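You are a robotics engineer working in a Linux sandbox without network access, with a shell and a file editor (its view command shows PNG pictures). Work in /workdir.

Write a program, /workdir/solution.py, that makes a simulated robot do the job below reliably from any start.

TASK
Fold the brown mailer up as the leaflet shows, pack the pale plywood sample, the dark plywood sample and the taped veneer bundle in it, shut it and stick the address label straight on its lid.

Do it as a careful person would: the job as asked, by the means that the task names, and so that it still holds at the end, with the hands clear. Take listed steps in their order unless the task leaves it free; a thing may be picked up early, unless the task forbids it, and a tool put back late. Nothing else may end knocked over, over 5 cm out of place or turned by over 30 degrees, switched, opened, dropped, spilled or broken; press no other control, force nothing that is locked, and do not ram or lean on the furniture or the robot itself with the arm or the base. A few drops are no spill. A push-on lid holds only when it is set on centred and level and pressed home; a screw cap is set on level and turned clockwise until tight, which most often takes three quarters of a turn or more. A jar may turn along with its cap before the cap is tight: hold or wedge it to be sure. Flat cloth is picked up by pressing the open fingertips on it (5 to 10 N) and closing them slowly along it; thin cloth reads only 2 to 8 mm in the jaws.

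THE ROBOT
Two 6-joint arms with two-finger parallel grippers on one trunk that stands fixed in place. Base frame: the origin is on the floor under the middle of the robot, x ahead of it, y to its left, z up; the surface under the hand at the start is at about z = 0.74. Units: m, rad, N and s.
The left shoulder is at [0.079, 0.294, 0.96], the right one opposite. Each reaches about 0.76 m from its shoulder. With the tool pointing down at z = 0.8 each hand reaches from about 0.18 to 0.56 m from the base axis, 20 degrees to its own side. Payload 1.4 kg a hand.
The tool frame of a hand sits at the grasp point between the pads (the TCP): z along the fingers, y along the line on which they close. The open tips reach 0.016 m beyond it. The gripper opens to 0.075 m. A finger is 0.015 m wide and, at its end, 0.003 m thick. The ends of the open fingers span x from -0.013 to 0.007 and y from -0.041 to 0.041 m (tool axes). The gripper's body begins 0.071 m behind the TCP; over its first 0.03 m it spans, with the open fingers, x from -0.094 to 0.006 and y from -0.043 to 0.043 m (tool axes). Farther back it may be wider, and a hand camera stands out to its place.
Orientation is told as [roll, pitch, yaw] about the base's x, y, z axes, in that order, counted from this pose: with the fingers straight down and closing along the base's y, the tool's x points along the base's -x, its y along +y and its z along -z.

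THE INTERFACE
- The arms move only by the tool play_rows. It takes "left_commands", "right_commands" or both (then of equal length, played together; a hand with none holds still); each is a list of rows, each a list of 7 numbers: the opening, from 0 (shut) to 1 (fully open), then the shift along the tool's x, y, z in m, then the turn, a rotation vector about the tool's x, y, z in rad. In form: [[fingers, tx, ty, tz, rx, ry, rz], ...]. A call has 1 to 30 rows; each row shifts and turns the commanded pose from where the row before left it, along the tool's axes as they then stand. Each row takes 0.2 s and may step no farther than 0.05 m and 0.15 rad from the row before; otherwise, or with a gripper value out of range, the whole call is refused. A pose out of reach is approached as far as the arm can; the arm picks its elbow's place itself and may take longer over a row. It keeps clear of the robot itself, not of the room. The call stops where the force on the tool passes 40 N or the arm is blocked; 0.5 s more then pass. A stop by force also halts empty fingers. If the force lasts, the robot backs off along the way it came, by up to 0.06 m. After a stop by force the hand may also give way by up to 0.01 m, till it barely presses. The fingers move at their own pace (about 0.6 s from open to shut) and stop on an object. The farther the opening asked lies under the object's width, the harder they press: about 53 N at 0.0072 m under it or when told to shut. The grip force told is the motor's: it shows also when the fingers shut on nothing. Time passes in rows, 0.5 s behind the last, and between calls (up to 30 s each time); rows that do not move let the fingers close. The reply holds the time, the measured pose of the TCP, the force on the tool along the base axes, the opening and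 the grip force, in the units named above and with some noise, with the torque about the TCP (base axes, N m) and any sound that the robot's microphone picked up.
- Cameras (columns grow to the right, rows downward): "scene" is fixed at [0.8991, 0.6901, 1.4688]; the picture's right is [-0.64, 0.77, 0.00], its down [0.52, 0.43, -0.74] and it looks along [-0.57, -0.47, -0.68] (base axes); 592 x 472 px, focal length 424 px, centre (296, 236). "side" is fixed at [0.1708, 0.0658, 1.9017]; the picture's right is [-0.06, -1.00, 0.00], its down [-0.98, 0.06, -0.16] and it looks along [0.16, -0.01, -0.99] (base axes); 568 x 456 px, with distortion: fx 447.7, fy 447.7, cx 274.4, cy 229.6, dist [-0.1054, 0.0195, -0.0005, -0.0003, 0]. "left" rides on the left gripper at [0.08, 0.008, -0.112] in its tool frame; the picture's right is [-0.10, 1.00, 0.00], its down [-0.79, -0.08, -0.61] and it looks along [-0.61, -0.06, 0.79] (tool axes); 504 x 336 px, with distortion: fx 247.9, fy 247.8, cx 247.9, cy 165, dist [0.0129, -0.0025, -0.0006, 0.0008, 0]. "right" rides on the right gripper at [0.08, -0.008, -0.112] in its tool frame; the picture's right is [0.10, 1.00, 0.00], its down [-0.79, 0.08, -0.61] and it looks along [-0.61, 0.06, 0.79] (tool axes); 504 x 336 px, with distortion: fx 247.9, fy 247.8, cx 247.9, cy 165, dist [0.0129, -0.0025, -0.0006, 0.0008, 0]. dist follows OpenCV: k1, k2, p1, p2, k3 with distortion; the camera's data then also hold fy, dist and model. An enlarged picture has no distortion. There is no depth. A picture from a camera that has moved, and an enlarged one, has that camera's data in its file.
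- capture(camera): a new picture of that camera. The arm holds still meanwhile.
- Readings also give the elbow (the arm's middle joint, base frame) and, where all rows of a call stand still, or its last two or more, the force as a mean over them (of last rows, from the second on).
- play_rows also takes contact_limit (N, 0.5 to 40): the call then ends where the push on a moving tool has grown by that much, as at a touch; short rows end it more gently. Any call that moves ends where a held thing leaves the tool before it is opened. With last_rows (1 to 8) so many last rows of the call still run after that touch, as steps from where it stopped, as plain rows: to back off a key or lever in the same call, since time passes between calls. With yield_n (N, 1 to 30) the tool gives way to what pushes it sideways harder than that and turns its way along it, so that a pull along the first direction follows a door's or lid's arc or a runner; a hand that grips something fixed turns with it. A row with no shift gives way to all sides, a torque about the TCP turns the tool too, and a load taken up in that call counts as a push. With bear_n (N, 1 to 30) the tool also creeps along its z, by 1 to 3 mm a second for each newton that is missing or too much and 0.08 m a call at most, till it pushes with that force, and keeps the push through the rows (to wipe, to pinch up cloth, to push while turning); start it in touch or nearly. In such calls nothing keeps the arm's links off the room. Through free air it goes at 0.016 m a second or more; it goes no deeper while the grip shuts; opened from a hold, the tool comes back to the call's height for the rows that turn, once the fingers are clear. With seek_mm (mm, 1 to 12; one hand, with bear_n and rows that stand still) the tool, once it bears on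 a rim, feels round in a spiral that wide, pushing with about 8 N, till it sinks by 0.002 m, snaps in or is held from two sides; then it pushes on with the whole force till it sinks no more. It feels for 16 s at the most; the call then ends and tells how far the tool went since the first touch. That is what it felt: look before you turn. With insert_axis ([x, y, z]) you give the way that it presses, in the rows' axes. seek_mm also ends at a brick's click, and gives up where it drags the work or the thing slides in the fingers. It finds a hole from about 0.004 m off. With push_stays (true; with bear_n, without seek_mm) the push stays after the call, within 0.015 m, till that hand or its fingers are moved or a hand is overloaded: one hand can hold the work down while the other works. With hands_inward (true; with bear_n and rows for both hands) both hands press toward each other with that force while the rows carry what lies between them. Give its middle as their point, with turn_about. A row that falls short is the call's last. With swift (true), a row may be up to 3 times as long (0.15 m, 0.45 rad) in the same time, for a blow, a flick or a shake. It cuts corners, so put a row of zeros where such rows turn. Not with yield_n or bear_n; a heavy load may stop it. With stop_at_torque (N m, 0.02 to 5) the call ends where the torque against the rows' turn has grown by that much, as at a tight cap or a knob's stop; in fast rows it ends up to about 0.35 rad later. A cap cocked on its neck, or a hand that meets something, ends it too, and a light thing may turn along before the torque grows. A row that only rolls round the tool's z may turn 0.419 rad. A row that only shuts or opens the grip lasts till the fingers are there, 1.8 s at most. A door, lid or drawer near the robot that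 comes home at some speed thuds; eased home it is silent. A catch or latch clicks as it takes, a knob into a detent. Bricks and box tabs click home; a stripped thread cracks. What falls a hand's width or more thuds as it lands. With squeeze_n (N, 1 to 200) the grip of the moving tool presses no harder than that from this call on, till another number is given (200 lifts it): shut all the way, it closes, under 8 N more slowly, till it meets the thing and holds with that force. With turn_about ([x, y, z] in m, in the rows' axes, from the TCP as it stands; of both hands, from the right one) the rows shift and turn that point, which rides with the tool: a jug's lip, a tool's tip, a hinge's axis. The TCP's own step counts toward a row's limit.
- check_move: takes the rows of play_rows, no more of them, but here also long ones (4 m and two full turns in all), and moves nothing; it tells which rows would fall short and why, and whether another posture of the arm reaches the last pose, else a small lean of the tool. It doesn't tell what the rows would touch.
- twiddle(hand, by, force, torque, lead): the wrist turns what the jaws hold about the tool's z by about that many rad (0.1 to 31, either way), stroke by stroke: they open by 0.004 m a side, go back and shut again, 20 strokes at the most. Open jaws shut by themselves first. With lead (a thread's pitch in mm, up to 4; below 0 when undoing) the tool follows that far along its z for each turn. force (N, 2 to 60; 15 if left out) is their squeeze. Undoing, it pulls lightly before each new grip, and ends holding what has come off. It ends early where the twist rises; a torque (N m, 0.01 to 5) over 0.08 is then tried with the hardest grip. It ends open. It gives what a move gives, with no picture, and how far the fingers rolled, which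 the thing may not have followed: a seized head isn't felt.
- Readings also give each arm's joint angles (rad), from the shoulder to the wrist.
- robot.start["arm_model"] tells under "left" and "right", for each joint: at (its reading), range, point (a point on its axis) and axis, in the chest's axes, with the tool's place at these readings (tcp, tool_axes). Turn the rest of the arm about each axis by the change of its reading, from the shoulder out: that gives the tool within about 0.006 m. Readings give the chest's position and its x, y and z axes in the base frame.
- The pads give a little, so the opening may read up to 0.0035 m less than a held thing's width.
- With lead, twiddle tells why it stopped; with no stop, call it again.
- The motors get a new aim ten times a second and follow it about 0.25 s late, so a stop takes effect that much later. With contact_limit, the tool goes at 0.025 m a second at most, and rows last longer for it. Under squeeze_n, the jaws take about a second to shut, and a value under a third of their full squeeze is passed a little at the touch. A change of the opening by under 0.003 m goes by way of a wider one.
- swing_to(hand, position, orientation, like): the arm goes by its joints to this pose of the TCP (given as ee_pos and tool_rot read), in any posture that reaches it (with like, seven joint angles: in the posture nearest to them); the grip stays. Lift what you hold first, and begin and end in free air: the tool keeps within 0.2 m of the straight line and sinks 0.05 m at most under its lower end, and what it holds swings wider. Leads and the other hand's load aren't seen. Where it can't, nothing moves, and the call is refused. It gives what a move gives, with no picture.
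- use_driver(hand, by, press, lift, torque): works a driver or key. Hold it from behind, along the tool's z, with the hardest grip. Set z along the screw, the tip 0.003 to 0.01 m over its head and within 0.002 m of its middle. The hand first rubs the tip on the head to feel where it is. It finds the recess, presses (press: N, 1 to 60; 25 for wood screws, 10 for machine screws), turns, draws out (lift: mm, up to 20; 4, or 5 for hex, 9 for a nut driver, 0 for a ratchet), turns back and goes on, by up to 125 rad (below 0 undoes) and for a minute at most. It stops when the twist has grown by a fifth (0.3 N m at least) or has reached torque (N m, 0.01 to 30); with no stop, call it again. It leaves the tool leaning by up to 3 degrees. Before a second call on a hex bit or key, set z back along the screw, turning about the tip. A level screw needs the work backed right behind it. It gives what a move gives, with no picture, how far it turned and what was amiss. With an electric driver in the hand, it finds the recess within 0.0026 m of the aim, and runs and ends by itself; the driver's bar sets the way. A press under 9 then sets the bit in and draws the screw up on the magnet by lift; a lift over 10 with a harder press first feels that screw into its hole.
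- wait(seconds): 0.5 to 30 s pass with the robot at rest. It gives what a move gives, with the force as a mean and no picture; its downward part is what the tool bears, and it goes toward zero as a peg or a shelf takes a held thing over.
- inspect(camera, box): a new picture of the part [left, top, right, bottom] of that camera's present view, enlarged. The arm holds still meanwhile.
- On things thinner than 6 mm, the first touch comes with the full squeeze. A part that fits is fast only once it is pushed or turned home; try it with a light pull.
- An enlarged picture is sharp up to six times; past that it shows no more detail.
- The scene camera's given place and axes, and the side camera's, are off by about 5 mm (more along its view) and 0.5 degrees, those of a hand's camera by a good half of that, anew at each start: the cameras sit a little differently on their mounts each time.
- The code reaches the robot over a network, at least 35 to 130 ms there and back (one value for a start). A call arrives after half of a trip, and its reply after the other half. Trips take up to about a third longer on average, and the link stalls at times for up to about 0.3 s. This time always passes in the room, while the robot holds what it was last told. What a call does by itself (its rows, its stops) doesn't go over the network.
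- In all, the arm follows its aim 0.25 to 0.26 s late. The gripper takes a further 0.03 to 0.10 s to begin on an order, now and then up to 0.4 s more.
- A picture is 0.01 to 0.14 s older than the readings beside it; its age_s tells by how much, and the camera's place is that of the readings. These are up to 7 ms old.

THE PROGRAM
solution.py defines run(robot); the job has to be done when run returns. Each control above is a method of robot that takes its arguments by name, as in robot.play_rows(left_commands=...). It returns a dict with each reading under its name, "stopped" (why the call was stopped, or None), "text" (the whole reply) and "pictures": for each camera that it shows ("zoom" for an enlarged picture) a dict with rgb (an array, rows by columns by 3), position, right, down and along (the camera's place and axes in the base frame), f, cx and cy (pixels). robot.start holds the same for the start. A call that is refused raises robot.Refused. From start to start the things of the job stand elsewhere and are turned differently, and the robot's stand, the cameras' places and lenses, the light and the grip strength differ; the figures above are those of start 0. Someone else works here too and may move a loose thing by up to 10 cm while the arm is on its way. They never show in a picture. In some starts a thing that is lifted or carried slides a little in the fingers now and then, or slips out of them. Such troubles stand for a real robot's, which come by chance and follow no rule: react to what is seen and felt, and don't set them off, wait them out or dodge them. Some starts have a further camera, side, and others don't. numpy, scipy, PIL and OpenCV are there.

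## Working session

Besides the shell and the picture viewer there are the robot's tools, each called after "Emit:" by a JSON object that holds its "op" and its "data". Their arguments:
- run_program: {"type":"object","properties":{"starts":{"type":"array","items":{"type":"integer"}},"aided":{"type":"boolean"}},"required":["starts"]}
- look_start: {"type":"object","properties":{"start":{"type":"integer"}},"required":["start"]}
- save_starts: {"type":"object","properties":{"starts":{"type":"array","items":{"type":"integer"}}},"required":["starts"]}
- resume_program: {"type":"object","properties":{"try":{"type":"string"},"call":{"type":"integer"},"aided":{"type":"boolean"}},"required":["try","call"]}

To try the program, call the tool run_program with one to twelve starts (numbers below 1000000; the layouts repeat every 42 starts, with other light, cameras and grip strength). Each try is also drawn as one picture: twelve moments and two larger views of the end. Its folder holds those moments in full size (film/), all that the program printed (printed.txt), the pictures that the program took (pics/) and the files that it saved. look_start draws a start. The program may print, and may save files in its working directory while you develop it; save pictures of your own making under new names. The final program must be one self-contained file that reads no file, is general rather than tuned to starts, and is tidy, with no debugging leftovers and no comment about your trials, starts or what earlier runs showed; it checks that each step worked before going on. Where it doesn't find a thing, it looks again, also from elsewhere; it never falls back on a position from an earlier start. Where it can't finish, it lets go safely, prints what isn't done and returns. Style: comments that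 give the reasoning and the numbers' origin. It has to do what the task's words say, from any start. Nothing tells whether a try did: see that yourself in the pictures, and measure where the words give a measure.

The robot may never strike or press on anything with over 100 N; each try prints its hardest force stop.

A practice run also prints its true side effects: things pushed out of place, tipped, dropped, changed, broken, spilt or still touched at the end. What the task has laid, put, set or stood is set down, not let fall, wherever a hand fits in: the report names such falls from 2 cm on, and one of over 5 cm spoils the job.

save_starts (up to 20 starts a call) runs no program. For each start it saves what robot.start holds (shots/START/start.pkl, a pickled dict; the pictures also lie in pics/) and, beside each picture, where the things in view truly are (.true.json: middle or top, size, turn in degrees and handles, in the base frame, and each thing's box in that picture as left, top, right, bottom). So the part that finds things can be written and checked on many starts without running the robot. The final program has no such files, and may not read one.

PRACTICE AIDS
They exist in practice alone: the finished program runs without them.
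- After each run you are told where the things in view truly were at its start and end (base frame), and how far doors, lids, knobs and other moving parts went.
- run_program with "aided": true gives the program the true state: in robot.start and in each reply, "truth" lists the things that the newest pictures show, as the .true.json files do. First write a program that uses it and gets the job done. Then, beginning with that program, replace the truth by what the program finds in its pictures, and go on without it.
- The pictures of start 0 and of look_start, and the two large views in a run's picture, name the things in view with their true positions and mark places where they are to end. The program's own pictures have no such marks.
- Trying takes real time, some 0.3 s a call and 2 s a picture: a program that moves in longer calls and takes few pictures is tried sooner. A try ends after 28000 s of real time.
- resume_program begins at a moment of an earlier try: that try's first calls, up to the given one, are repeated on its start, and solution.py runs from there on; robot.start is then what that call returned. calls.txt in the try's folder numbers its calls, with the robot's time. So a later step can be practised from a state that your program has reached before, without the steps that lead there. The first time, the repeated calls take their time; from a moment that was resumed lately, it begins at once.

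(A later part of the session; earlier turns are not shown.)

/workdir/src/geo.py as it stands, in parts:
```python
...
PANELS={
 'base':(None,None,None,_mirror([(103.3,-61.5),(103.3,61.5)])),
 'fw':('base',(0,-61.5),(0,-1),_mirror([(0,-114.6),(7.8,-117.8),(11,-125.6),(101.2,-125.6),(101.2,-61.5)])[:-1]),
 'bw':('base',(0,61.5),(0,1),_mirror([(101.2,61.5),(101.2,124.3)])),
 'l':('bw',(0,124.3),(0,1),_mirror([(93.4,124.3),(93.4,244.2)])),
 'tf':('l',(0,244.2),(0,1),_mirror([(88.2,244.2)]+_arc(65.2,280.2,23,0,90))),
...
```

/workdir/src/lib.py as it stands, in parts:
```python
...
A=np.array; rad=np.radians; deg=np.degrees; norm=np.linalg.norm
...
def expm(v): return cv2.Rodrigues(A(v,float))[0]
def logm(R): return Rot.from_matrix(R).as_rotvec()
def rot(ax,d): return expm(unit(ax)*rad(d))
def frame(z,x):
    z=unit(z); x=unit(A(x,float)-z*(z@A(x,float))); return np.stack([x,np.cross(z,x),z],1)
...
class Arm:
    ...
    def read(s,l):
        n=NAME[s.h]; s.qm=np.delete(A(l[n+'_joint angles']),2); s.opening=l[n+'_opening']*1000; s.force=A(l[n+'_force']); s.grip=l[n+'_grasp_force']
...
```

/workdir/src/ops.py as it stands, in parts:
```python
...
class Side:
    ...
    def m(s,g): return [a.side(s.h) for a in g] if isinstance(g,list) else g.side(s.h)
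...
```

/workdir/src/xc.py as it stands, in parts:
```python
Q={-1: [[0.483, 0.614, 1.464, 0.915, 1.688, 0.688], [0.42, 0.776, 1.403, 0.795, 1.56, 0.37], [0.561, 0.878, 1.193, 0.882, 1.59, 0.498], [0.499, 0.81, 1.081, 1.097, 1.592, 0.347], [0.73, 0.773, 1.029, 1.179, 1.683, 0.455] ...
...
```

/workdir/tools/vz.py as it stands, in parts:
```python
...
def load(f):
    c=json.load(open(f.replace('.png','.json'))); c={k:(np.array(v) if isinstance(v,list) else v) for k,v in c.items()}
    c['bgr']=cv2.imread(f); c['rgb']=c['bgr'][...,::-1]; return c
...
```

View /workdir/view/leaf.png

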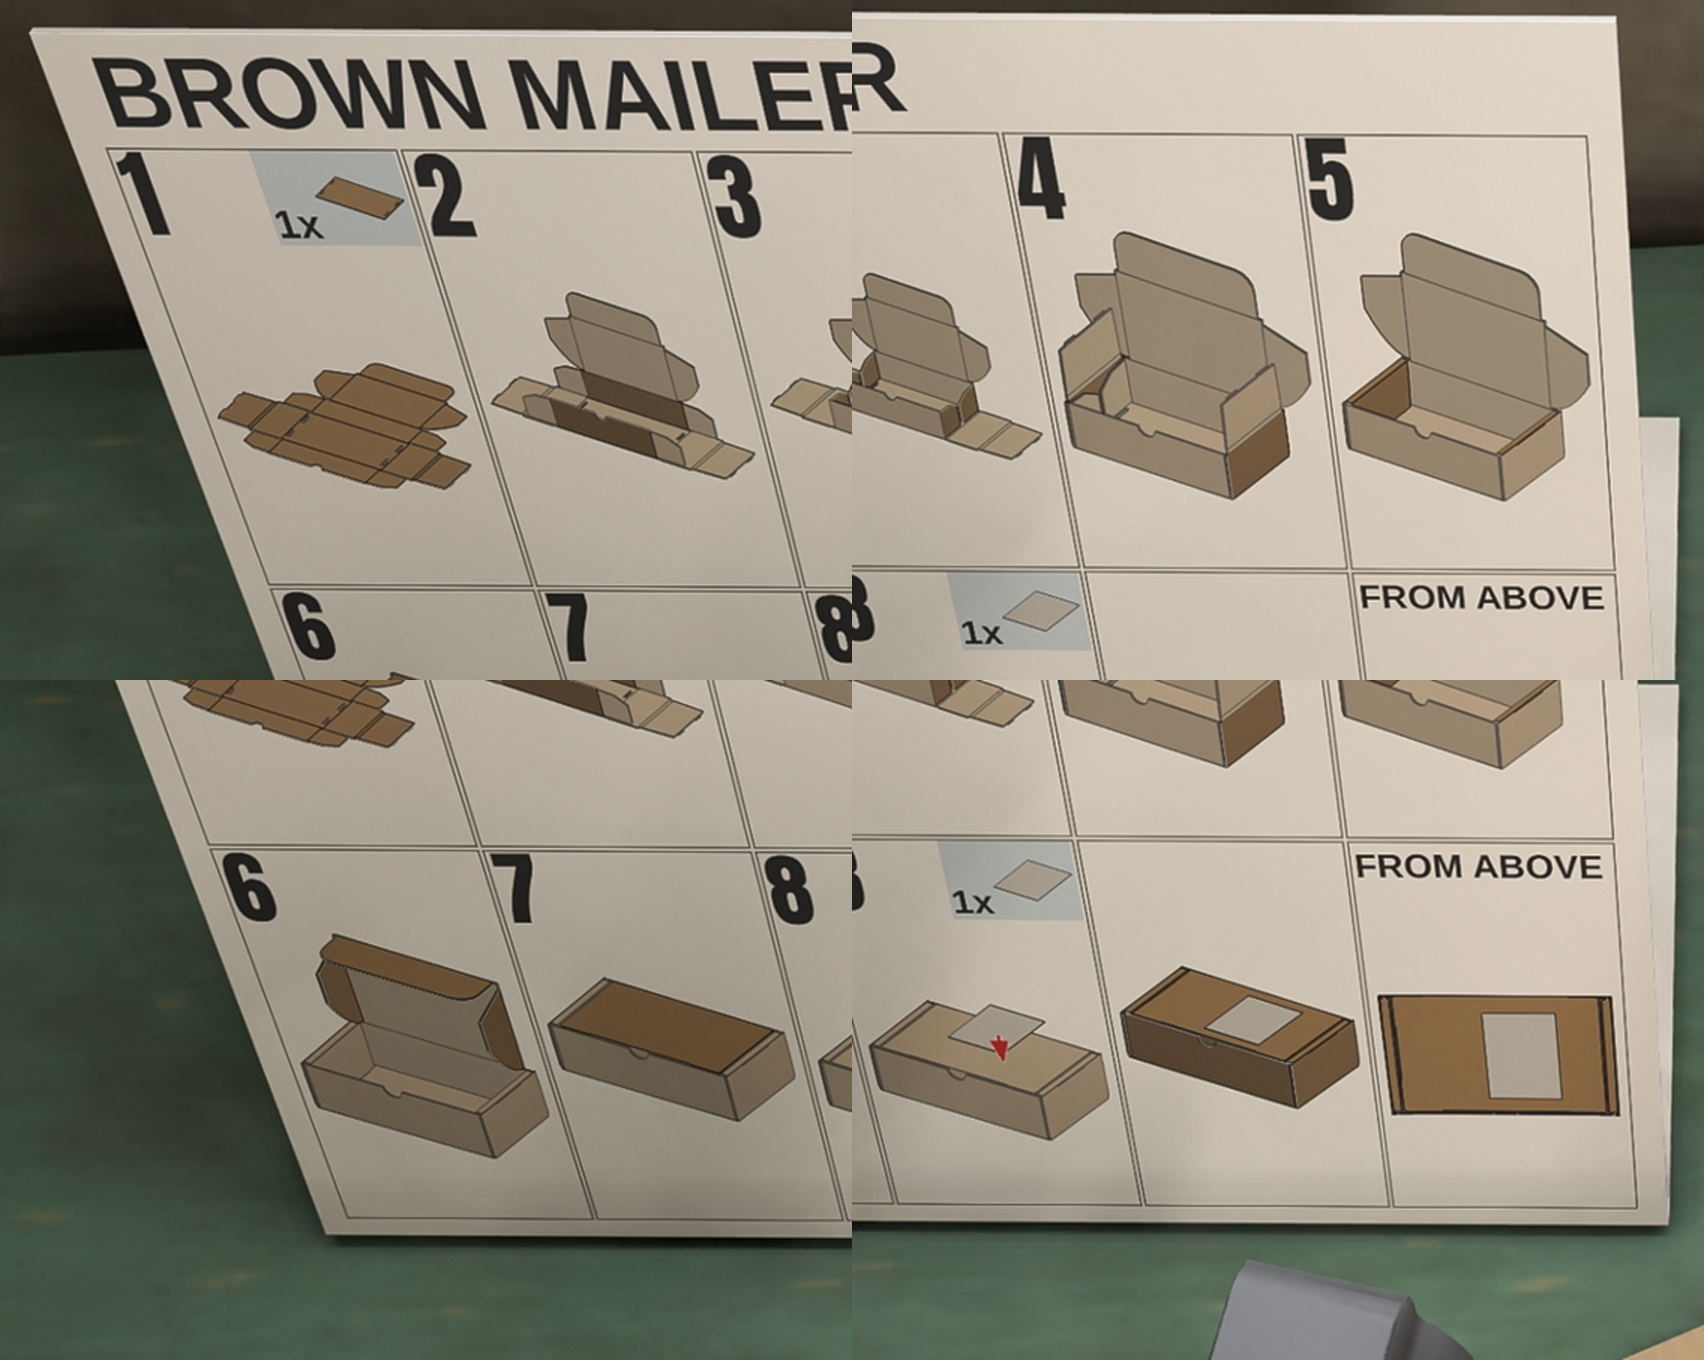

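View /workdir/view/lay.png

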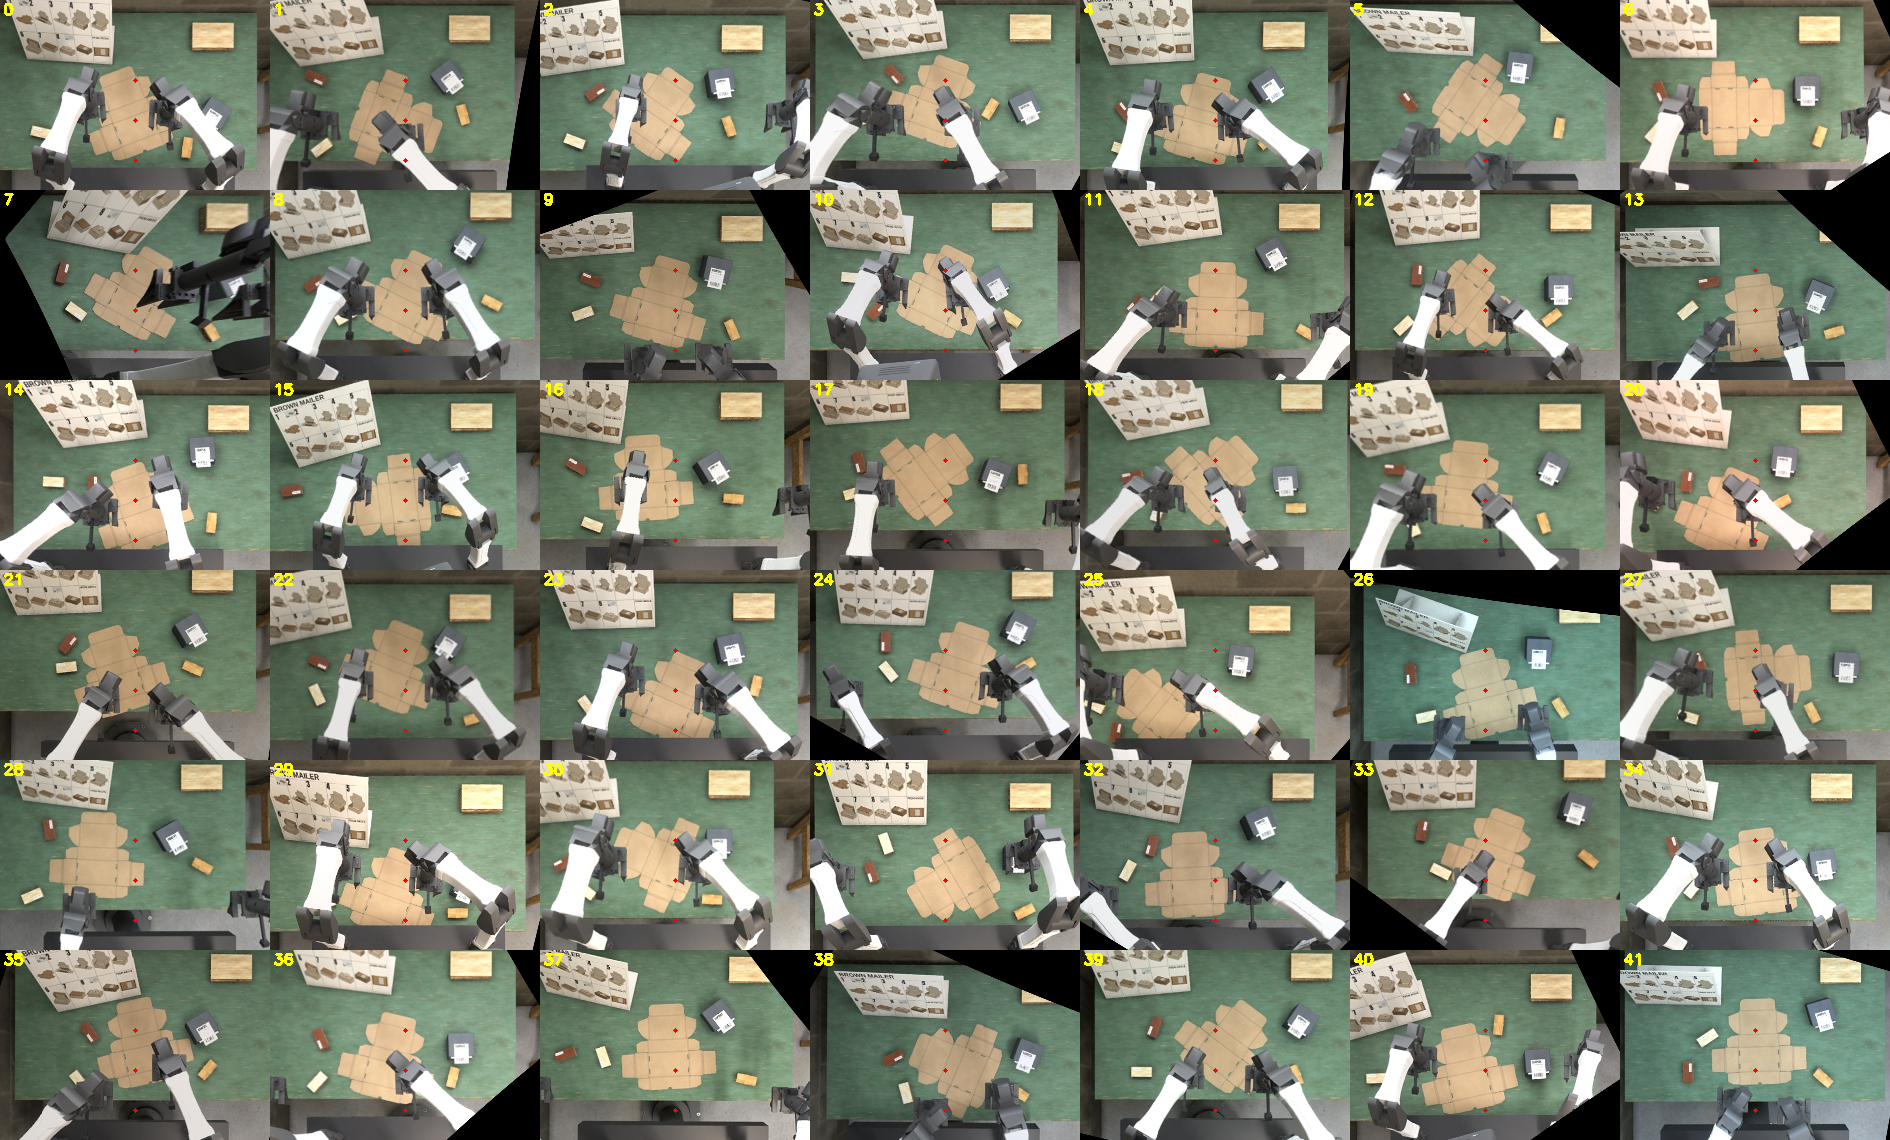

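View /workdir/start0/pics/000_scene.png

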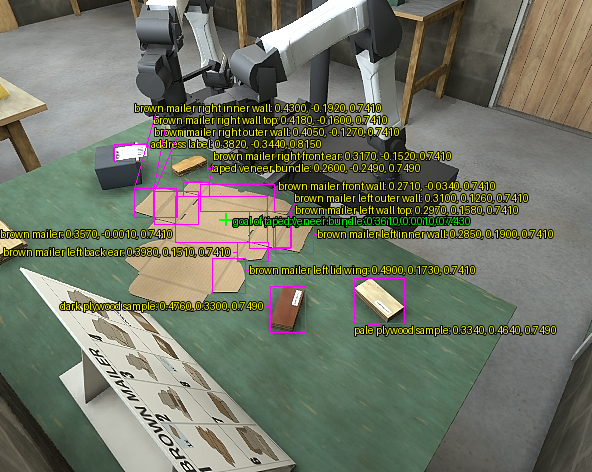

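```bash
cd /workdir; cat tools/pl.py; cat tools/dry.py; cat shots/33/pics/*scene*.true.json | head -c 5000; ls shots/33/pics
```

```text
# offline design helpers on the new lib (mm)
import os,sys
os.chdir('/tmp'); CMD=None
for _n in('lib','geo','ops'): exec(open(f'/workdir/src/{_n}.py').read())
os.chdir('/workdir')
def _edge(P,step=5):
    P=A(P,float); return np.vstack([np.linspace(a,b,max(2,int(norm(b-a)/step)+1)) for a,b in zip(P,np.roll(P,-1,0))])
def _box(lo,hi,st=10):
    g=np.stack(np.meshgrid(*[np.linspace(a,b,max(2,int((b-a)/st)+1)) for a,b in zip(lo,hi)]),-1).reshape(-1,3)
    return g[((g==lo)|(g==hi)).any(1)]
_prof=_edge([(4,16),(-9,16),(-20,2),(-33,-12),(-45,-25),(-60,-38),(-87,-48),(-87,-62),(6,-62)],4)
_th=np.interp(_prof[:,1],[-62,-48,-30,-10,0,16],[24,22,14,8,6,3])
_body=np.vstack([_box([-94,-45,-88],[6,45,-64]),[(-44+31*np.cos(a),31*np.sin(a),z) for a in np.linspace(0,6.28,16) for z in range(-200,-87,10)]])
_cam=np.vstack([_box([68,-18,-128],[96,18,-100]),np.linspace([-14,0,-128],[70,0,-118],10)])
def hand(g):
    f=np.vstack([np.c_[_prof[:,0],s*(g.g/2+k*_th),_prof[:,1]] for k in (0,1) for s in(1,-1)])
    return {k:(v-g.pt)@g.R.T+g.p for k,v in {'tip':f[f[:,2]>-10],'fin':f[f[:,2]<=-10],'body':_body,'cam':_cam}.items()}
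def pdist(P0,ang):
    T=fold(ang); out={}
    for n,(_,_,_,poly) in PANELS.items():
        R,t=T[n]; L=(P0-t)@R; a=A(poly,float); b=np.roll(a,-1,0); d=b-a
        u=np.clip(((L[:,None,:2]-a)*d).sum(-1)/np.maximum((d*d).sum(-1),1e-9),0,1); e=norm(L[:,None,:2]-a-u[...,None]*d,axis=-1).min(1)
        y=L[:,1:2]; cr=((a[:,1]>y)!=(b[:,1]>y))&(L[:,0:1]<a[:,0]+(y-a[:,1])*d[:,0]/np.where(d[:,1]==0,1e-9,d[:,1]))
        e[cr.sum(1)%2==1]=0; out[n]=np.hypot(e,L[:,2]-1.5)-1.5
    return out
def rep(g,ang,lim=10,other=None):
    o=''; H=hand(g)
    for k,P in H.items():
        if P[:,2].min()<lim: o+=f"{k}:table{P[:,2].min():.0f} "
        for n,d in pdist(P,ang).items():
            if d.min()<lim: o+=f"{k}:{n}{d.min():.0f} "
    if other: o+=f"hands{norm(np.vstack(list(H.values()))[::3,None]-np.vstack(list(hand(other).values()))[None,::3],axis=-1).min():.0f}"
    return o
def margin(goals,P):
    """goals [(h,G)], P[n,3] box poses -> joint margin deg and plate clearance"""
    M=Rot.from_euler('z',P[:,2:],degrees=True).as_matrix(); c=np.c_[P[:,:2],np.full(len(P),TABLE)]; m=np.full(len(P),99.); pl=m.copy()
    for h,g in goals:
        q,mm=ik(h,c+M@(g.p-g.R@g.pt),M@g.R); m=np.minimum(m,deg(mm))
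        H=np.vstack(list(hand(g).values()))[::7]; W=np.einsum('nij,kj->nki',M,H)+c[:,None]
        pl=np.minimum(pl,np.hypot(np.maximum(W[...,0]-140,0),np.maximum(np.abs(W[...,2]-885)-35,0)).min(1))
    return m,pl
def region(goals,yaws=(-150,-135,-120,-105,-90,-75,-60,-45),need=6):
    xs=np.arange(520,270,-40); ys=np.arange(160,-170,-40); print('    '+' '.join(f'{a:<9}' for a in yaws))
    for x in xs:
        P=A([(x,y,a) for a in yaws for y in ys],float); m,pl=margin(goals,P)
        t=''.join('.' if a<0 else 'p' if p<35 else str(min(9,int(a/3))) for a,p in zip(m,pl)); n=len(ys)
        print(x,' '.join(t[i:i+n] for i in range(0,len(t),n)))
def draw(gs,ang,views=((0,90),(0,0),(90,0)),sc=0.9,W=420):
    ims=[]
    for az,el in views:
        d=-A([np.sin(rad(az))*np.cos(rad(el)),-np.cos(rad(az))*np.cos(rad(el)),np.sin(rad(el))]); r=A([np.cos(rad(az)),np.sin(rad(az)),0]); u=np.cross(r,d)
        pr=lambda P:np.c_[W/2+sc*P@r,W*(0.55 if el>60 else 0.85)-sc*P@u].astype(np.int32)
        im=np.full((W,W,3),255,np.uint8); T=fold(ang)
        for n,(_,_,_,poly) in PANELS.items():
            R,t=T[n]; cv2.polylines(im,[pr(np.c_[A(poly),np.full(len(poly),1.5)]@R.T+t)],True,(40,100,160),1,cv2.LINE_AA)
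        for g,col in zip(gs,((0,0,200),(200,60,0),(0,150,0))):
            for P in hand(g).values():
                for p in pr(P): cv2.circle(im,tuple(int(v) for v in p),1,col,-1)
        ims.append(im)
    return np.hstack(ims)
exec(open('/workdir/tools/pl.py').read())
class Dry(Rig):
    def __init__(s,ang):
        s.ang=dict({k:0 for k in PANELS},**ang); s.set(400,0,-90); s.rec=[]; s.cur={}; s.arm={h:type('a',(),{'opening':64}) for h in NAME}
    def box(s): pass
    def zoom(s,*a): pass
    def need(s,h): return A([0,0,1e-6])
    def at(s,h,pt=TIP): g=s.cur[h]; return g.p+g.R@(pt-g.pt)
    def goal(s,h,pt=TIP): return s.cur[h].but(p=s.at(h,pt),pt=pt)
    def go(s,T,tag='',**k):
        for h,gs in T.items():
            for g in (gs if isinstance(gs,list) else [gs]): s.cur[h]=g; s.rec.append((h,g,tag,s.cur.get(-h)))
    def goals(s,h=None): return [(r[0],r[1]) for r in s.rec if h in(None,r[0])]
    def worst(s,P):
        for h,g,tag,o in s.rec:
            m,pl=margin([(h,g)],A([P],float))
            gap=norm(np.vstack(list(hand(g).values()))[::3,None]-np.vstack(list(hand(o).values()))[None,::3],axis=-1).min() if o else 99
            if m[0]<5 or pl[0]<35 or gap<25: print(tag,h,g.p,m,pl,'gap',round(gap))
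{"time_s": 0.0, "things": [{"name": "brown mailer", "centre": [0.448, -0.004, 0.741], "size": [0.206, 0.123, 0.003], "yaw": -111.0, "tilt": 0, "foot_top_z": [0.74, 0.743], "box": [237, 201, 292, 270]}, {"name": "pale plywood sample", "centre": [0.435, 0.232, 0.749], "size": [0.1, 0.048, 0.018], "yaw": 64.0, "tilt": 0, "foot_top_z": [0.74, 0.758], "box": [213, 167, 230, 193]}, {"name": "brown mailer inside", "top": [0.452, -0.005, 0.743], "size": [0.162, 0.096], "yaw": -111.0}, {"name": "dark plywood sample", "centre": [0.637, 0.325, 0.749], "size": [0.1, 0.048, 0.018], "yaw": -10.0, "tilt": 0, "foot_top_z": [0.74, 0.758], "box": [248, 123, 282, 145]}, {"name": "taped veneer bundle", "centre": [0.499, -0.497, 0.749], "size": [0.101, 0.048, 0.018], "yaw": 51.0, "tilt": 0, "foot_top_z": [0.74, 0.758], "box": [377, 355, 398, 374]}, {"name": "address label", "centre": [0.698, -0.405, 0.815], "size": [0.066, 0.09, 0.0], "yaw": -107.0, "tilt": 0, "foot_top_z": [0.814, 0.816], "box": [411, 278, 457, 311]}, {"name": "brown mailer front wall", "centre": [0.361, 0.029, 0.741], "moves": "turns", "axis": [0.35, 0.94, 0.0], "pivot": [0.39, 0.018, 0.741], "now": 0.0, "shut_open": [90.0, 0.0], "box": [216, 208, 246, 273]}, {"name": "brown mailer left front ear", "centre": [0.407, 0.148, 0.741], "handles": [[0.418, 0.167, 0.741]], "moves": "turns", "axis": [0.94, -0.35, 0.0], "pivot": [0.395, 0.123, 0.741], "now": -0.0, "shut_open": [90.0, 0.0], "box": [216, 193, 236, 212]}, {"name": "brown mailer left outer wall", "centre": [0.495, 0.123, 0.741], "moves": "turns", "axis": [0.94, -0.35, 0.0], "pivot": [0.484, 0.093, 0.741], "now": 0.0, "shut_open": [90.0, 0.0], "box": [234, 185, 279, 208]}, {"name": "brown mailer right front ear", "centre": [0.317, -0.09, 0.741], "handles": [[0.313, -0.112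, 0.741]], "moves": "turns", "axis": [-0.94, 0.35, 0.0], "pivot": [0.325, -0.064, 0.741], "now": -0.0, "shut_open": [90.0, 0.0], "box": [223, 269, 247, 292]}, {"name": "brown mailer left wall top", "centre": [0.508, 0.155, 0.741], "moves": "turns", "axis": [0.94, -0.35, 0.0], "pivot": [0.506, 0.152, 0.741], "now": 0.0, "shut_open": [90.0, 0.0], "box": [235, 183, 274, 190]}, {"name": "brown mailer left inner wall", "centre": [0.52, 0.188, 0.741], "handles": [[0.528, 0.209, 0.741]], "moves": "turns", "axis": [0.94, -0.35, 0.0], "pivot": [0.509, 0.158, 0.741], "now": 0.0, "shut_open": [90.0, 0.0], "box": [234, 168, 274, 189]}, {"name": "brown mailer right outer wall", "centre": [0.4, -0.13, 0.741], "moves": "turns", "axis": [-0.94, 0.35, 0.0], "pivot": [0.411, -0.1, 0.741], "now": 0.0, "shut_open": [90.0, 0.0], "box": [246, 263, 296, 292]}, {"name": "brown mailer back wall", "centre": [0.535, -0.036, 0.741], "moves": "turns", "axis": [-0.35, -0.94, 0.0], "pivot": [0.505, -0.025, 0.741], "now": -0.0, "shut_open": [90.0, 0.0], "box": [279, 199, 314, 262]}, {"name": "brown mailer left back ear", "centre": [0.578, 0.083, 0.741], "handles": [[0.583, 0.105, 0.741]], "moves": "turns", "axis": [0.94, -0.35, 0.0], "pivot": [0.571, 0.057, 0.741], "now": 0.0, "shut_open": [90.0, 0.0], "box": [277, 185, 299, 202]}, {"name": "brown mailer right wall top", "centre": [0.388, -0.163, 0.741], "moves": "turns", "axis": [-0.94, 0.35, 0.0], "pivot": [0.389, -0.159, 0.741], "now": 0.0, "shut_open": [90.0, 0.0], "box": [250, 284, 295, 293]}]}000_left.json
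000_left.png
000_left.true.json
000_right.json
000_right.png
000_right.true.json
000_scene.json
000_scene.png
000_scene.true.json
000_side.json
000_side.png
000_side.true.json
```

```bash
cd /workdir; python3 -c "
import pickle,cv2,numpy as np
ims=[]
for s,ks in((33,(2,9,20)),(75,(5,28,42)),(117,(7,30,19)),(159,(12,35,44))):
    D=pickle.load(open(f'runs/035_start{s}/cal.pkl','rb'))
    ims.append(np.hstack([D[k][1]['rgb'][...,::-1] for k in ks]))
    print(len(D),{k:(np.round(v,4) if k!='rgb' else v.shape) for k,v in D[3][1].items() if k not in('model','right','down','along','position')})
print(D[3][2].keys())
cv2.imwrite('view/s.png',np.vstack(ims))"
```

```text
46 {'f': np.float64(247.9), 'cx': np.float64(247.9), 'cy': np.float64(165.0), 'fy': np.float64(247.8), 'dist': array([ 0.0129, -0.0025, -0.0006,  0.0008,  0.    ]), 'age_s': np.float64(0.03), 'rgb': (336, 504, 3)}
46 {'f': np.float64(247.9), 'cx': np.float64(247.9), 'cy': np.float64(165.0), 'fy': np.float64(247.8), 'dist': array([ 0.0129, -0.0025, -0.0006,  0.0008,  0.    ]), 'age_s': np.float64(0.028), 'rgb': (336, 504, 3)}
46 {'f': np.float64(247.9), 'cx': np.float64(247.9), 'cy': np.float64(165.0), 'fy': np.float64(247.8), 'dist': array([ 0.0129, -0.0025, -0.0006,  0.0008,  0.    ]), 'age_s': np.float64(0.094), 'rgb': (336, 504, 3)}
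46 {'f': np.float64(247.9), 'cx': np.float64(247.9), 'cy': np.float64(165.0), 'fy': np.float64(247.8), 'dist': array([ 0.0129, -0.0025, -0.0006,  0.0008,  0.    ]), 'age_s': np.float64(0.135), 'rgb': (336, 504, 3)}
dict_keys(['stopped', 'taken', 'truth'])
```

View /workdir/view/s.png

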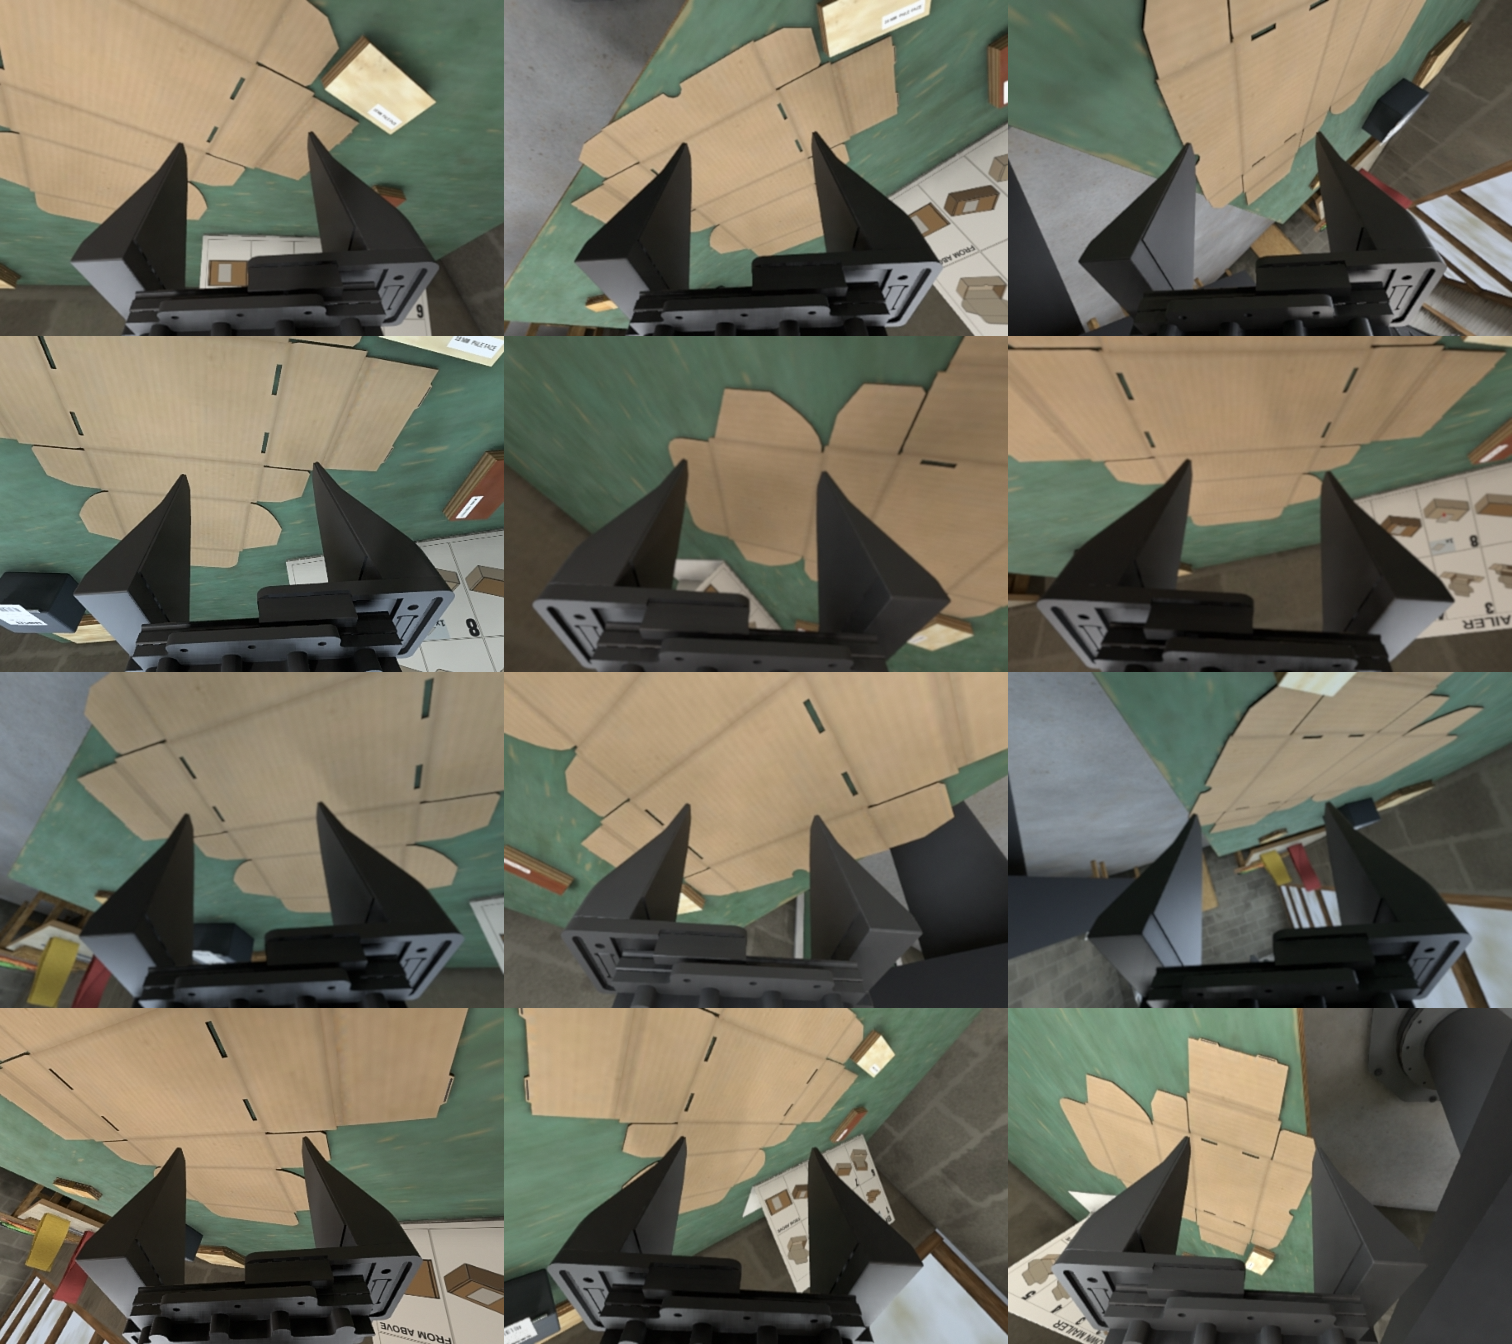

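```bash
cd /workdir; cat > src/vis.py <<'EOF'
# ---- pictures ----
CARD=3.
SLOTS=[[(sx*95.4,sy*20),(sx*99.8,sy*20),(sx*99.8,sy*45.5),(sx*95.4,sy*45.5)] for sx in(1,-1) for sy in(1,-1)]
def inside(poly,P):
    a=A(poly,float); b=np.roll(a,-1,0); d=b-a; y=P[:,1:2]
    return (((a[:,1]>y)!=(b[:,1]>y))&(P[:,0:1]<a[:,0]+(y-a[:,1])*d[:,0]/np.where(d[:,1]==0,1e-9,d[:,1]))).sum(1)%2==1
def on_card(P): return np.any([inside(p[3],P) for p in PANELS.values()],0)&~np.any([inside(s,P) for s in SLOTS],0)
def outline(step=5):
    """points along each panel's border: panel number, place, outward normal, and whether a crease runs there"""
    rows=[]
    for i,(n,(_,_,_,poly)) in enumerate(PANELS.items()):
        for ring in [poly]+(SLOTS if n=='base' else []):
            for a,b in zip(A(ring,float),np.roll(A(ring,float),-1,0)):
                L=norm(b-a)
                if L<3: continue
                k=max(1,int(L/step)); P=a+(b-a)*((np.arange(k)+.5)/k)[:,None]; o=A([b[1]-a[1],a[0]-b[0]])/L
                if inside(ring,P[:1]+.3*o)[0]==(ring is poly): o=-o
                rows.append(np.c_[np.full(k,i),P,np.tile(o,(k,1)),on_card(P+1.2*o)])
    r=np.vstack(rows); return r[:,0].astype(int),np.c_[r[:,1:3],0*r[:,0]],np.c_[r[:,3:5],0*r[:,0]],r[:,5]>0
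EDGE_PANEL,EDGE_AT,EDGE_OUT,EDGE_CREASE=outline()
class View:
    def __init__(s,pic):
        s.rgb=pic['rgb'].astype(np.float32); s.p=A(pic['position'])*1000; s.R=frame(pic['along'],pic['right'])
        s.f=A([pic['f'],pic.get('fy',pic['f'])]); s.c=A([pic['cx'],pic['cy']]); s.k=pic.get('dist',np.zeros(5))
        s.soft=cv2.GaussianBlur(s.rgb,(0,0),.7)
    def pixel(s,P,pose=None):
        R,p=pose or (s.R,s.p); d=(P-p)@R; z=np.maximum(d[...,2],5); x,y=np.clip(d[...,0]/z,-1.6,1.6),np.clip(d[...,1]/z,-1.6,1.6); r=x*x+y*y; k=s.k; g=1+k[0]*r+k[1]*r*r
        return np.stack([x*g+2*k[2]*x*y+k[3]*(r+2*x*x),y*g+k[2]*(r+2*y*y)+2*k[3]*x*y],-1)*s.f+s.c
    def sample(s,U,im=None): return cv2.remap(s.soft if im is None else im,U[...,0].astype(np.float32),U[...,1].astype(np.float32),cv2.INTER_LINEAR,borderMode=cv2.BORDER_REPLICATE)
    def within(s,U,m=3): h,w=s.rgb.shape[:2]; return (U[...,0]>m)&(U[...,0]<w-1-m)&(U[...,1]>m)&(U[...,1]<h-1-m)
def warmth(c): return (c[...,0]-c[...,1])/(c.sum(-1)+30)
def yellowness(c): return (c[...,0]-c[...,2])/(c.sum(-1)+30)
EOF
cat > tools/cal.py <<'EOF'
exec(open('/workdir/tools/pl.py').read()); exec(open('/workdir/src/vis.py').read())
np.set_printoptions(precision=2)
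def pnp(v,c,M,dbg=None):
    cut=~EDGE_CREASE; P=(EDGE_AT[cut]+[0,0,3])@M.T+c; O=EDGE_OUT[cut]@M.T; T=np.cross(Z,O); x=np.zeros(6)
    piv=v.p+v.R@A([0,0,150.])
    def pose(x): Q=expm(x[:3]); return Q@v.R,piv+Q@(v.p-piv)+x[3:]
    prior=np.diag(1/A([.06]*3+[10]*3)**2)
    for L in(32,24,16,10,6,4,3,3):
        U=v.pixel(P,pose(x)); t=v.pixel(P+T,pose(x))-U; n=t[:,::-1]*[1,-1]/np.maximum(norm(t,axis=1),1e-6)[:,None]; n*=np.sign(((v.pixel(P+O,pose(x))-U)*n).sum(1))[:,None]
        o=np.arange(-L-3,L+3.1,.5); W=U[:,None]+o[:,None]*n[:,None]; C=v.sample(W); red=C[...,0]
        ins=C[:,:-12]; out=C[:,12:]; g=(red[:,4:-8]-red[:,8:-4])/(ins[...,0]+20); oo=o[6:-6]
        ok=(warmth(ins)>.02)&(yellowness(ins)>.06)&v.within(W[:,6:-6])
        green=warmth(out)<-.045
        if L>4: ok&=green
        else: ok&=green|(warmth(out)>.02)&(yellowness(out)>.06)
        sc=np.where(ok,g,0)*np.exp(-.5*(oo/L)**2); j=np.clip(sc.argmax(1),1,len(oo)-2); i=np.arange(len(j)); good=(sc[i,j]>.06)
        a,b,cc=g[i,j-1],g[i,j],g[i,j+1]; d=oo[j]+.5*np.clip(.5*(a-cc)/np.minimum(a-2*b+cc,-1e-6),-1,1); E=U+d[:,None]*n
        for it in range(5):
            res=lambda x:((v.pixel(P[good],pose(x))-E[good])*n[good]).sum(1)
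            r=res(x); J=np.stack([(res(x+e*h)-r)/h for e,h in zip(np.eye(6),[1e-4]*3+[.01]*3)],1)
            sg=max(.5,L/4); w=1/(1+(r/sg)**2)**1.5/sg**2/4; H=J.T@(J*w[:,None])+prior; x=x-np.linalg.solve(H,J.T@(w*r)+prior@x)
    if dbg is not None:
        im=v.rgb[...,::-1].astype(np.uint8).copy()
        for u in v.pixel(P): cv2.circle(im,tuple(int(k) for k in u.round()),0,(255,0,0),-1)
        for u,k in zip(v.pixel(P,pose(x)),good): cv2.circle(im,tuple(int(k) for k in u.round()),0,(0,0,255) if k else (0,255,255),-1)
        dbg.append(im)
    return pose(x),H,int((abs(r)<1).sum()),float(np.median(abs(r)))
if __name__=='__main__':
  OUT={}
  for s in(33,75,117,159):
    D=pickle.load(open(f'runs/035_start{s}/cal.pkl','rb')); m=[t for t in D[3][2]['truth'] if t['name']=='brown mailer'][0]
    c=A([m['centre'][0]*1000,m['centre'][1]*1000,TABLE]); M=rot(Z,m['yaw']); dbg=[]; OUT[s]=[]
    for cam,pic,_,st in D:
        v=View(pic); (R,p),H,n,e=pnp(v,c,M,dbg); OUT[s].append((cam,v.R,v.p,R,p,H,n,e,st))
        if s==33: print(cam,n,round(e,2),deg(logm(R@v.R.T)),p-v.p,np.sqrt(np.diag(np.linalg.inv(H)))[3:])
    if s==75: cv2.imwrite('view/s.png',np.vstack([np.hstack(dbg[i:i+3]) for i in(2,11,20,29)]))
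  pickle.dump(OUT,open('tools/pnp.pkl','wb'))
EOF
time python3 tools/cal.py
```

```text
scene 267 0.16 [-0.02 -0.39 -0.02] [-2.68 -1.55  5.33] [7.74 6.39 5.21]
side 412 0.26 [ 0.37  0.21 -0.21] [-3.42  2.15  9.87] [7.19 8.49 3.11]
left 186 0.19 [ 0.15  0.72 -0.16] [-1.47  6.88  1.87] [0.5  0.67 0.96]
left 207 0.16 [ 0.28  0.95 -0.33] [-0.58  5.83  2.17] [0.3  0.29 0.46]
left 221 0.22 [ 0.24  0.91 -0.24] [0.15 7.93 1.21] [0.25 0.44 0.25]
left 260 0.19 [ 0.26  1.07 -0.3 ] [-0.34  5.85  2.14] [0.4  0.62 0.4 ]
left 319 0.22 [ 0.55  0.94 -0.25] [-0.26  7.71  1.02] [0.37 0.63 0.36]
left 270 0.14 [ 0.89  1.03 -0.35] [0.26 6.96 1.23] [0.37 0.37 0.34]
left 269 0.14 [ 0.53  1.08 -0.31] [0.46 6.71 1.74] [0.44 0.52 0.42]
left 294 0.2 [ 0.41  0.9  -0.07] [1.39 8.7  2.51] [0.52 0.69 0.64]
left 153 0.2 [ 0.02  0.65 -0.36] [-1.58  6.04  2.85] [0.7  0.65 1.17]
left 277 0.15 [0.43 0.77 0.02] [-1.19  5.87  2.23] [0.35 0.58 0.52]
left 269 0.25 [ 0.17  1.14 -0.55] [2.01 6.7  0.32] [0.49 0.23 0.37]
left 253 0.2 [ 0.05  1.04 -0.07] [2.09 7.89 3.01] [0.35 0.37 0.61]
left 190 0.17 [-0.19  1.17 -0.28] [2.93 5.93 3.33] [0.45 0.33 0.78]
left 108 0.2 [ 0.16  1.1  -0.03] [5.27 8.09 0.96] [0.63 0.47 1.22]
left 268 0.23 [0.79 0.99 0.01] [7.19 5.54 1.73] [0.41 0.32 0.4 ]
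left 304 0.14 [ 0.13  1.12 -0.47] [3.39 5.91 1.21] [0.74 0.7  1.19]
left 338 0.19 [ 0.34  1.23 -0.07] [5.39 7.23 0.1 ] [0.34 0.41 0.52]
left 321 0.16 [ 0.28  1.15 -0.56] [ 3.59  6.48 -1.53] [0.64 1.   0.72]
left 225 0.17 [ 0.62  1.12 -0.24] [ 5.42  8.22 -0.68] [0.35 0.78 0.94]
left 235 0.17 [ 0.31  1.09 -0.44] [2.94 9.36 2.06] [0.58 0.37 0.72]
left 296 0.14 [ 0.52  0.98 -0.16] [2.1  8.86 2.79] [0.39 0.51 0.52]
left 293 0.19 [ 0.77  1.05 -0.47] [1.47 8.22 0.59] [0.67 0.76 0.66]
right 259 0.18 [ 1.43 -2.31 -5.54] [-8.96  6.47 -3.79] [0.37 0.5  0.51]
right 319 0.15 [ 1.51 -1.73 -5.4 ] [-12.49   3.95  -3.12] [0.43 0.48 0.45]
right 292 0.15 [ 1.49 -2.26 -5.47] [-14.38   1.66  -3.62] [0.38 0.37 0.36]
right 214 0.23 [ 1.52 -2.39 -5.5 ] [-14.53  -2.47  -2.41] [0.27 0.26 0.32]
right 195 0.19 [ 2.03 -2.53 -5.14] [-14.15  -0.85  -2.86] [0.37 0.3  0.59]
right 338 0.19 [ 0.98 -0.83 -4.91] [-12.95  -3.83   0.91] [0.33 0.31 0.32]
right 214 0.13 [ 1.22 -1.64 -5.28] [-12.77  -4.72   1.04] [0.57 0.29 0.46]
right 308 0.14 [ 1.74 -2.2  -5.14] [-14.97  -4.16   1.55] [0.45 0.44 0.65]
right 326 0.23 [ 1.25 -1.17 -4.9 ] [-12.87  -2.34   0.89] [0.24 0.23 0.27]
right 282 0.17 [-0.15 -0.96 -4.91] [-11.78  -6.47   2.79] [0.33 0.4  0.52]
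right 283 0.19 [ 2.46 -0.7  -4.43] [-10.31  -0.21  -0.12] [0.31 0.38 0.38]
right 327 0.15 [ 1.37  0.1  -4.39] [-8.83  4.8   1.71] [0.62 0.52 0.7 ]
right 281 0.18 [ 0.04  0.88 -3.77] [-10.62   4.53   1.67] [0.27 0.4  0.74]
right 413 0.14 [ 0.12 -0.05 -4.34] [-8.81  3.9   0.11] [0.35 0.41 0.68]
right 296 0.15 [ 1.22 -0.92 -5.  ] [-6.51  4.43  0.  ] [0.59 0.52 0.88]
right 261 0.16 [ 0.84 -2.28 -5.17] [-6.11  5.26 -2.27] [0.5  0.6  1.01]
right 293 0.15 [ 1.56 -2.45 -5.37] [-4.22  7.81 -1.95] [0.33 0.69 0.56]
right 218 0.21 [ 1.67 -1.98 -5.52] [-2.54  7.27 -1.76] [0.27 0.44 0.27]
right 310 0.21 [ 3.69 -1.94 -5.04] [-4.47 10.85 -0.79] [0.32 0.58 0.4 ]
right 252 0.12 [ 3.6  -1.06 -4.06] [-4.32  6.26  4.18] [0.32 0.43 0.45]
right 409 0.18 [ 2.54 -2.27 -5.29] [-16.4    0.01  -3.21] [0.39 0.49 0.75]
right 280 0.17 [-0.74  0.91 -3.28] [-10.51  -0.92   1.18] [0.41 0.46 0.53]
real	0m13.746s
user	0m13.672s
sys	0m0.213s
```

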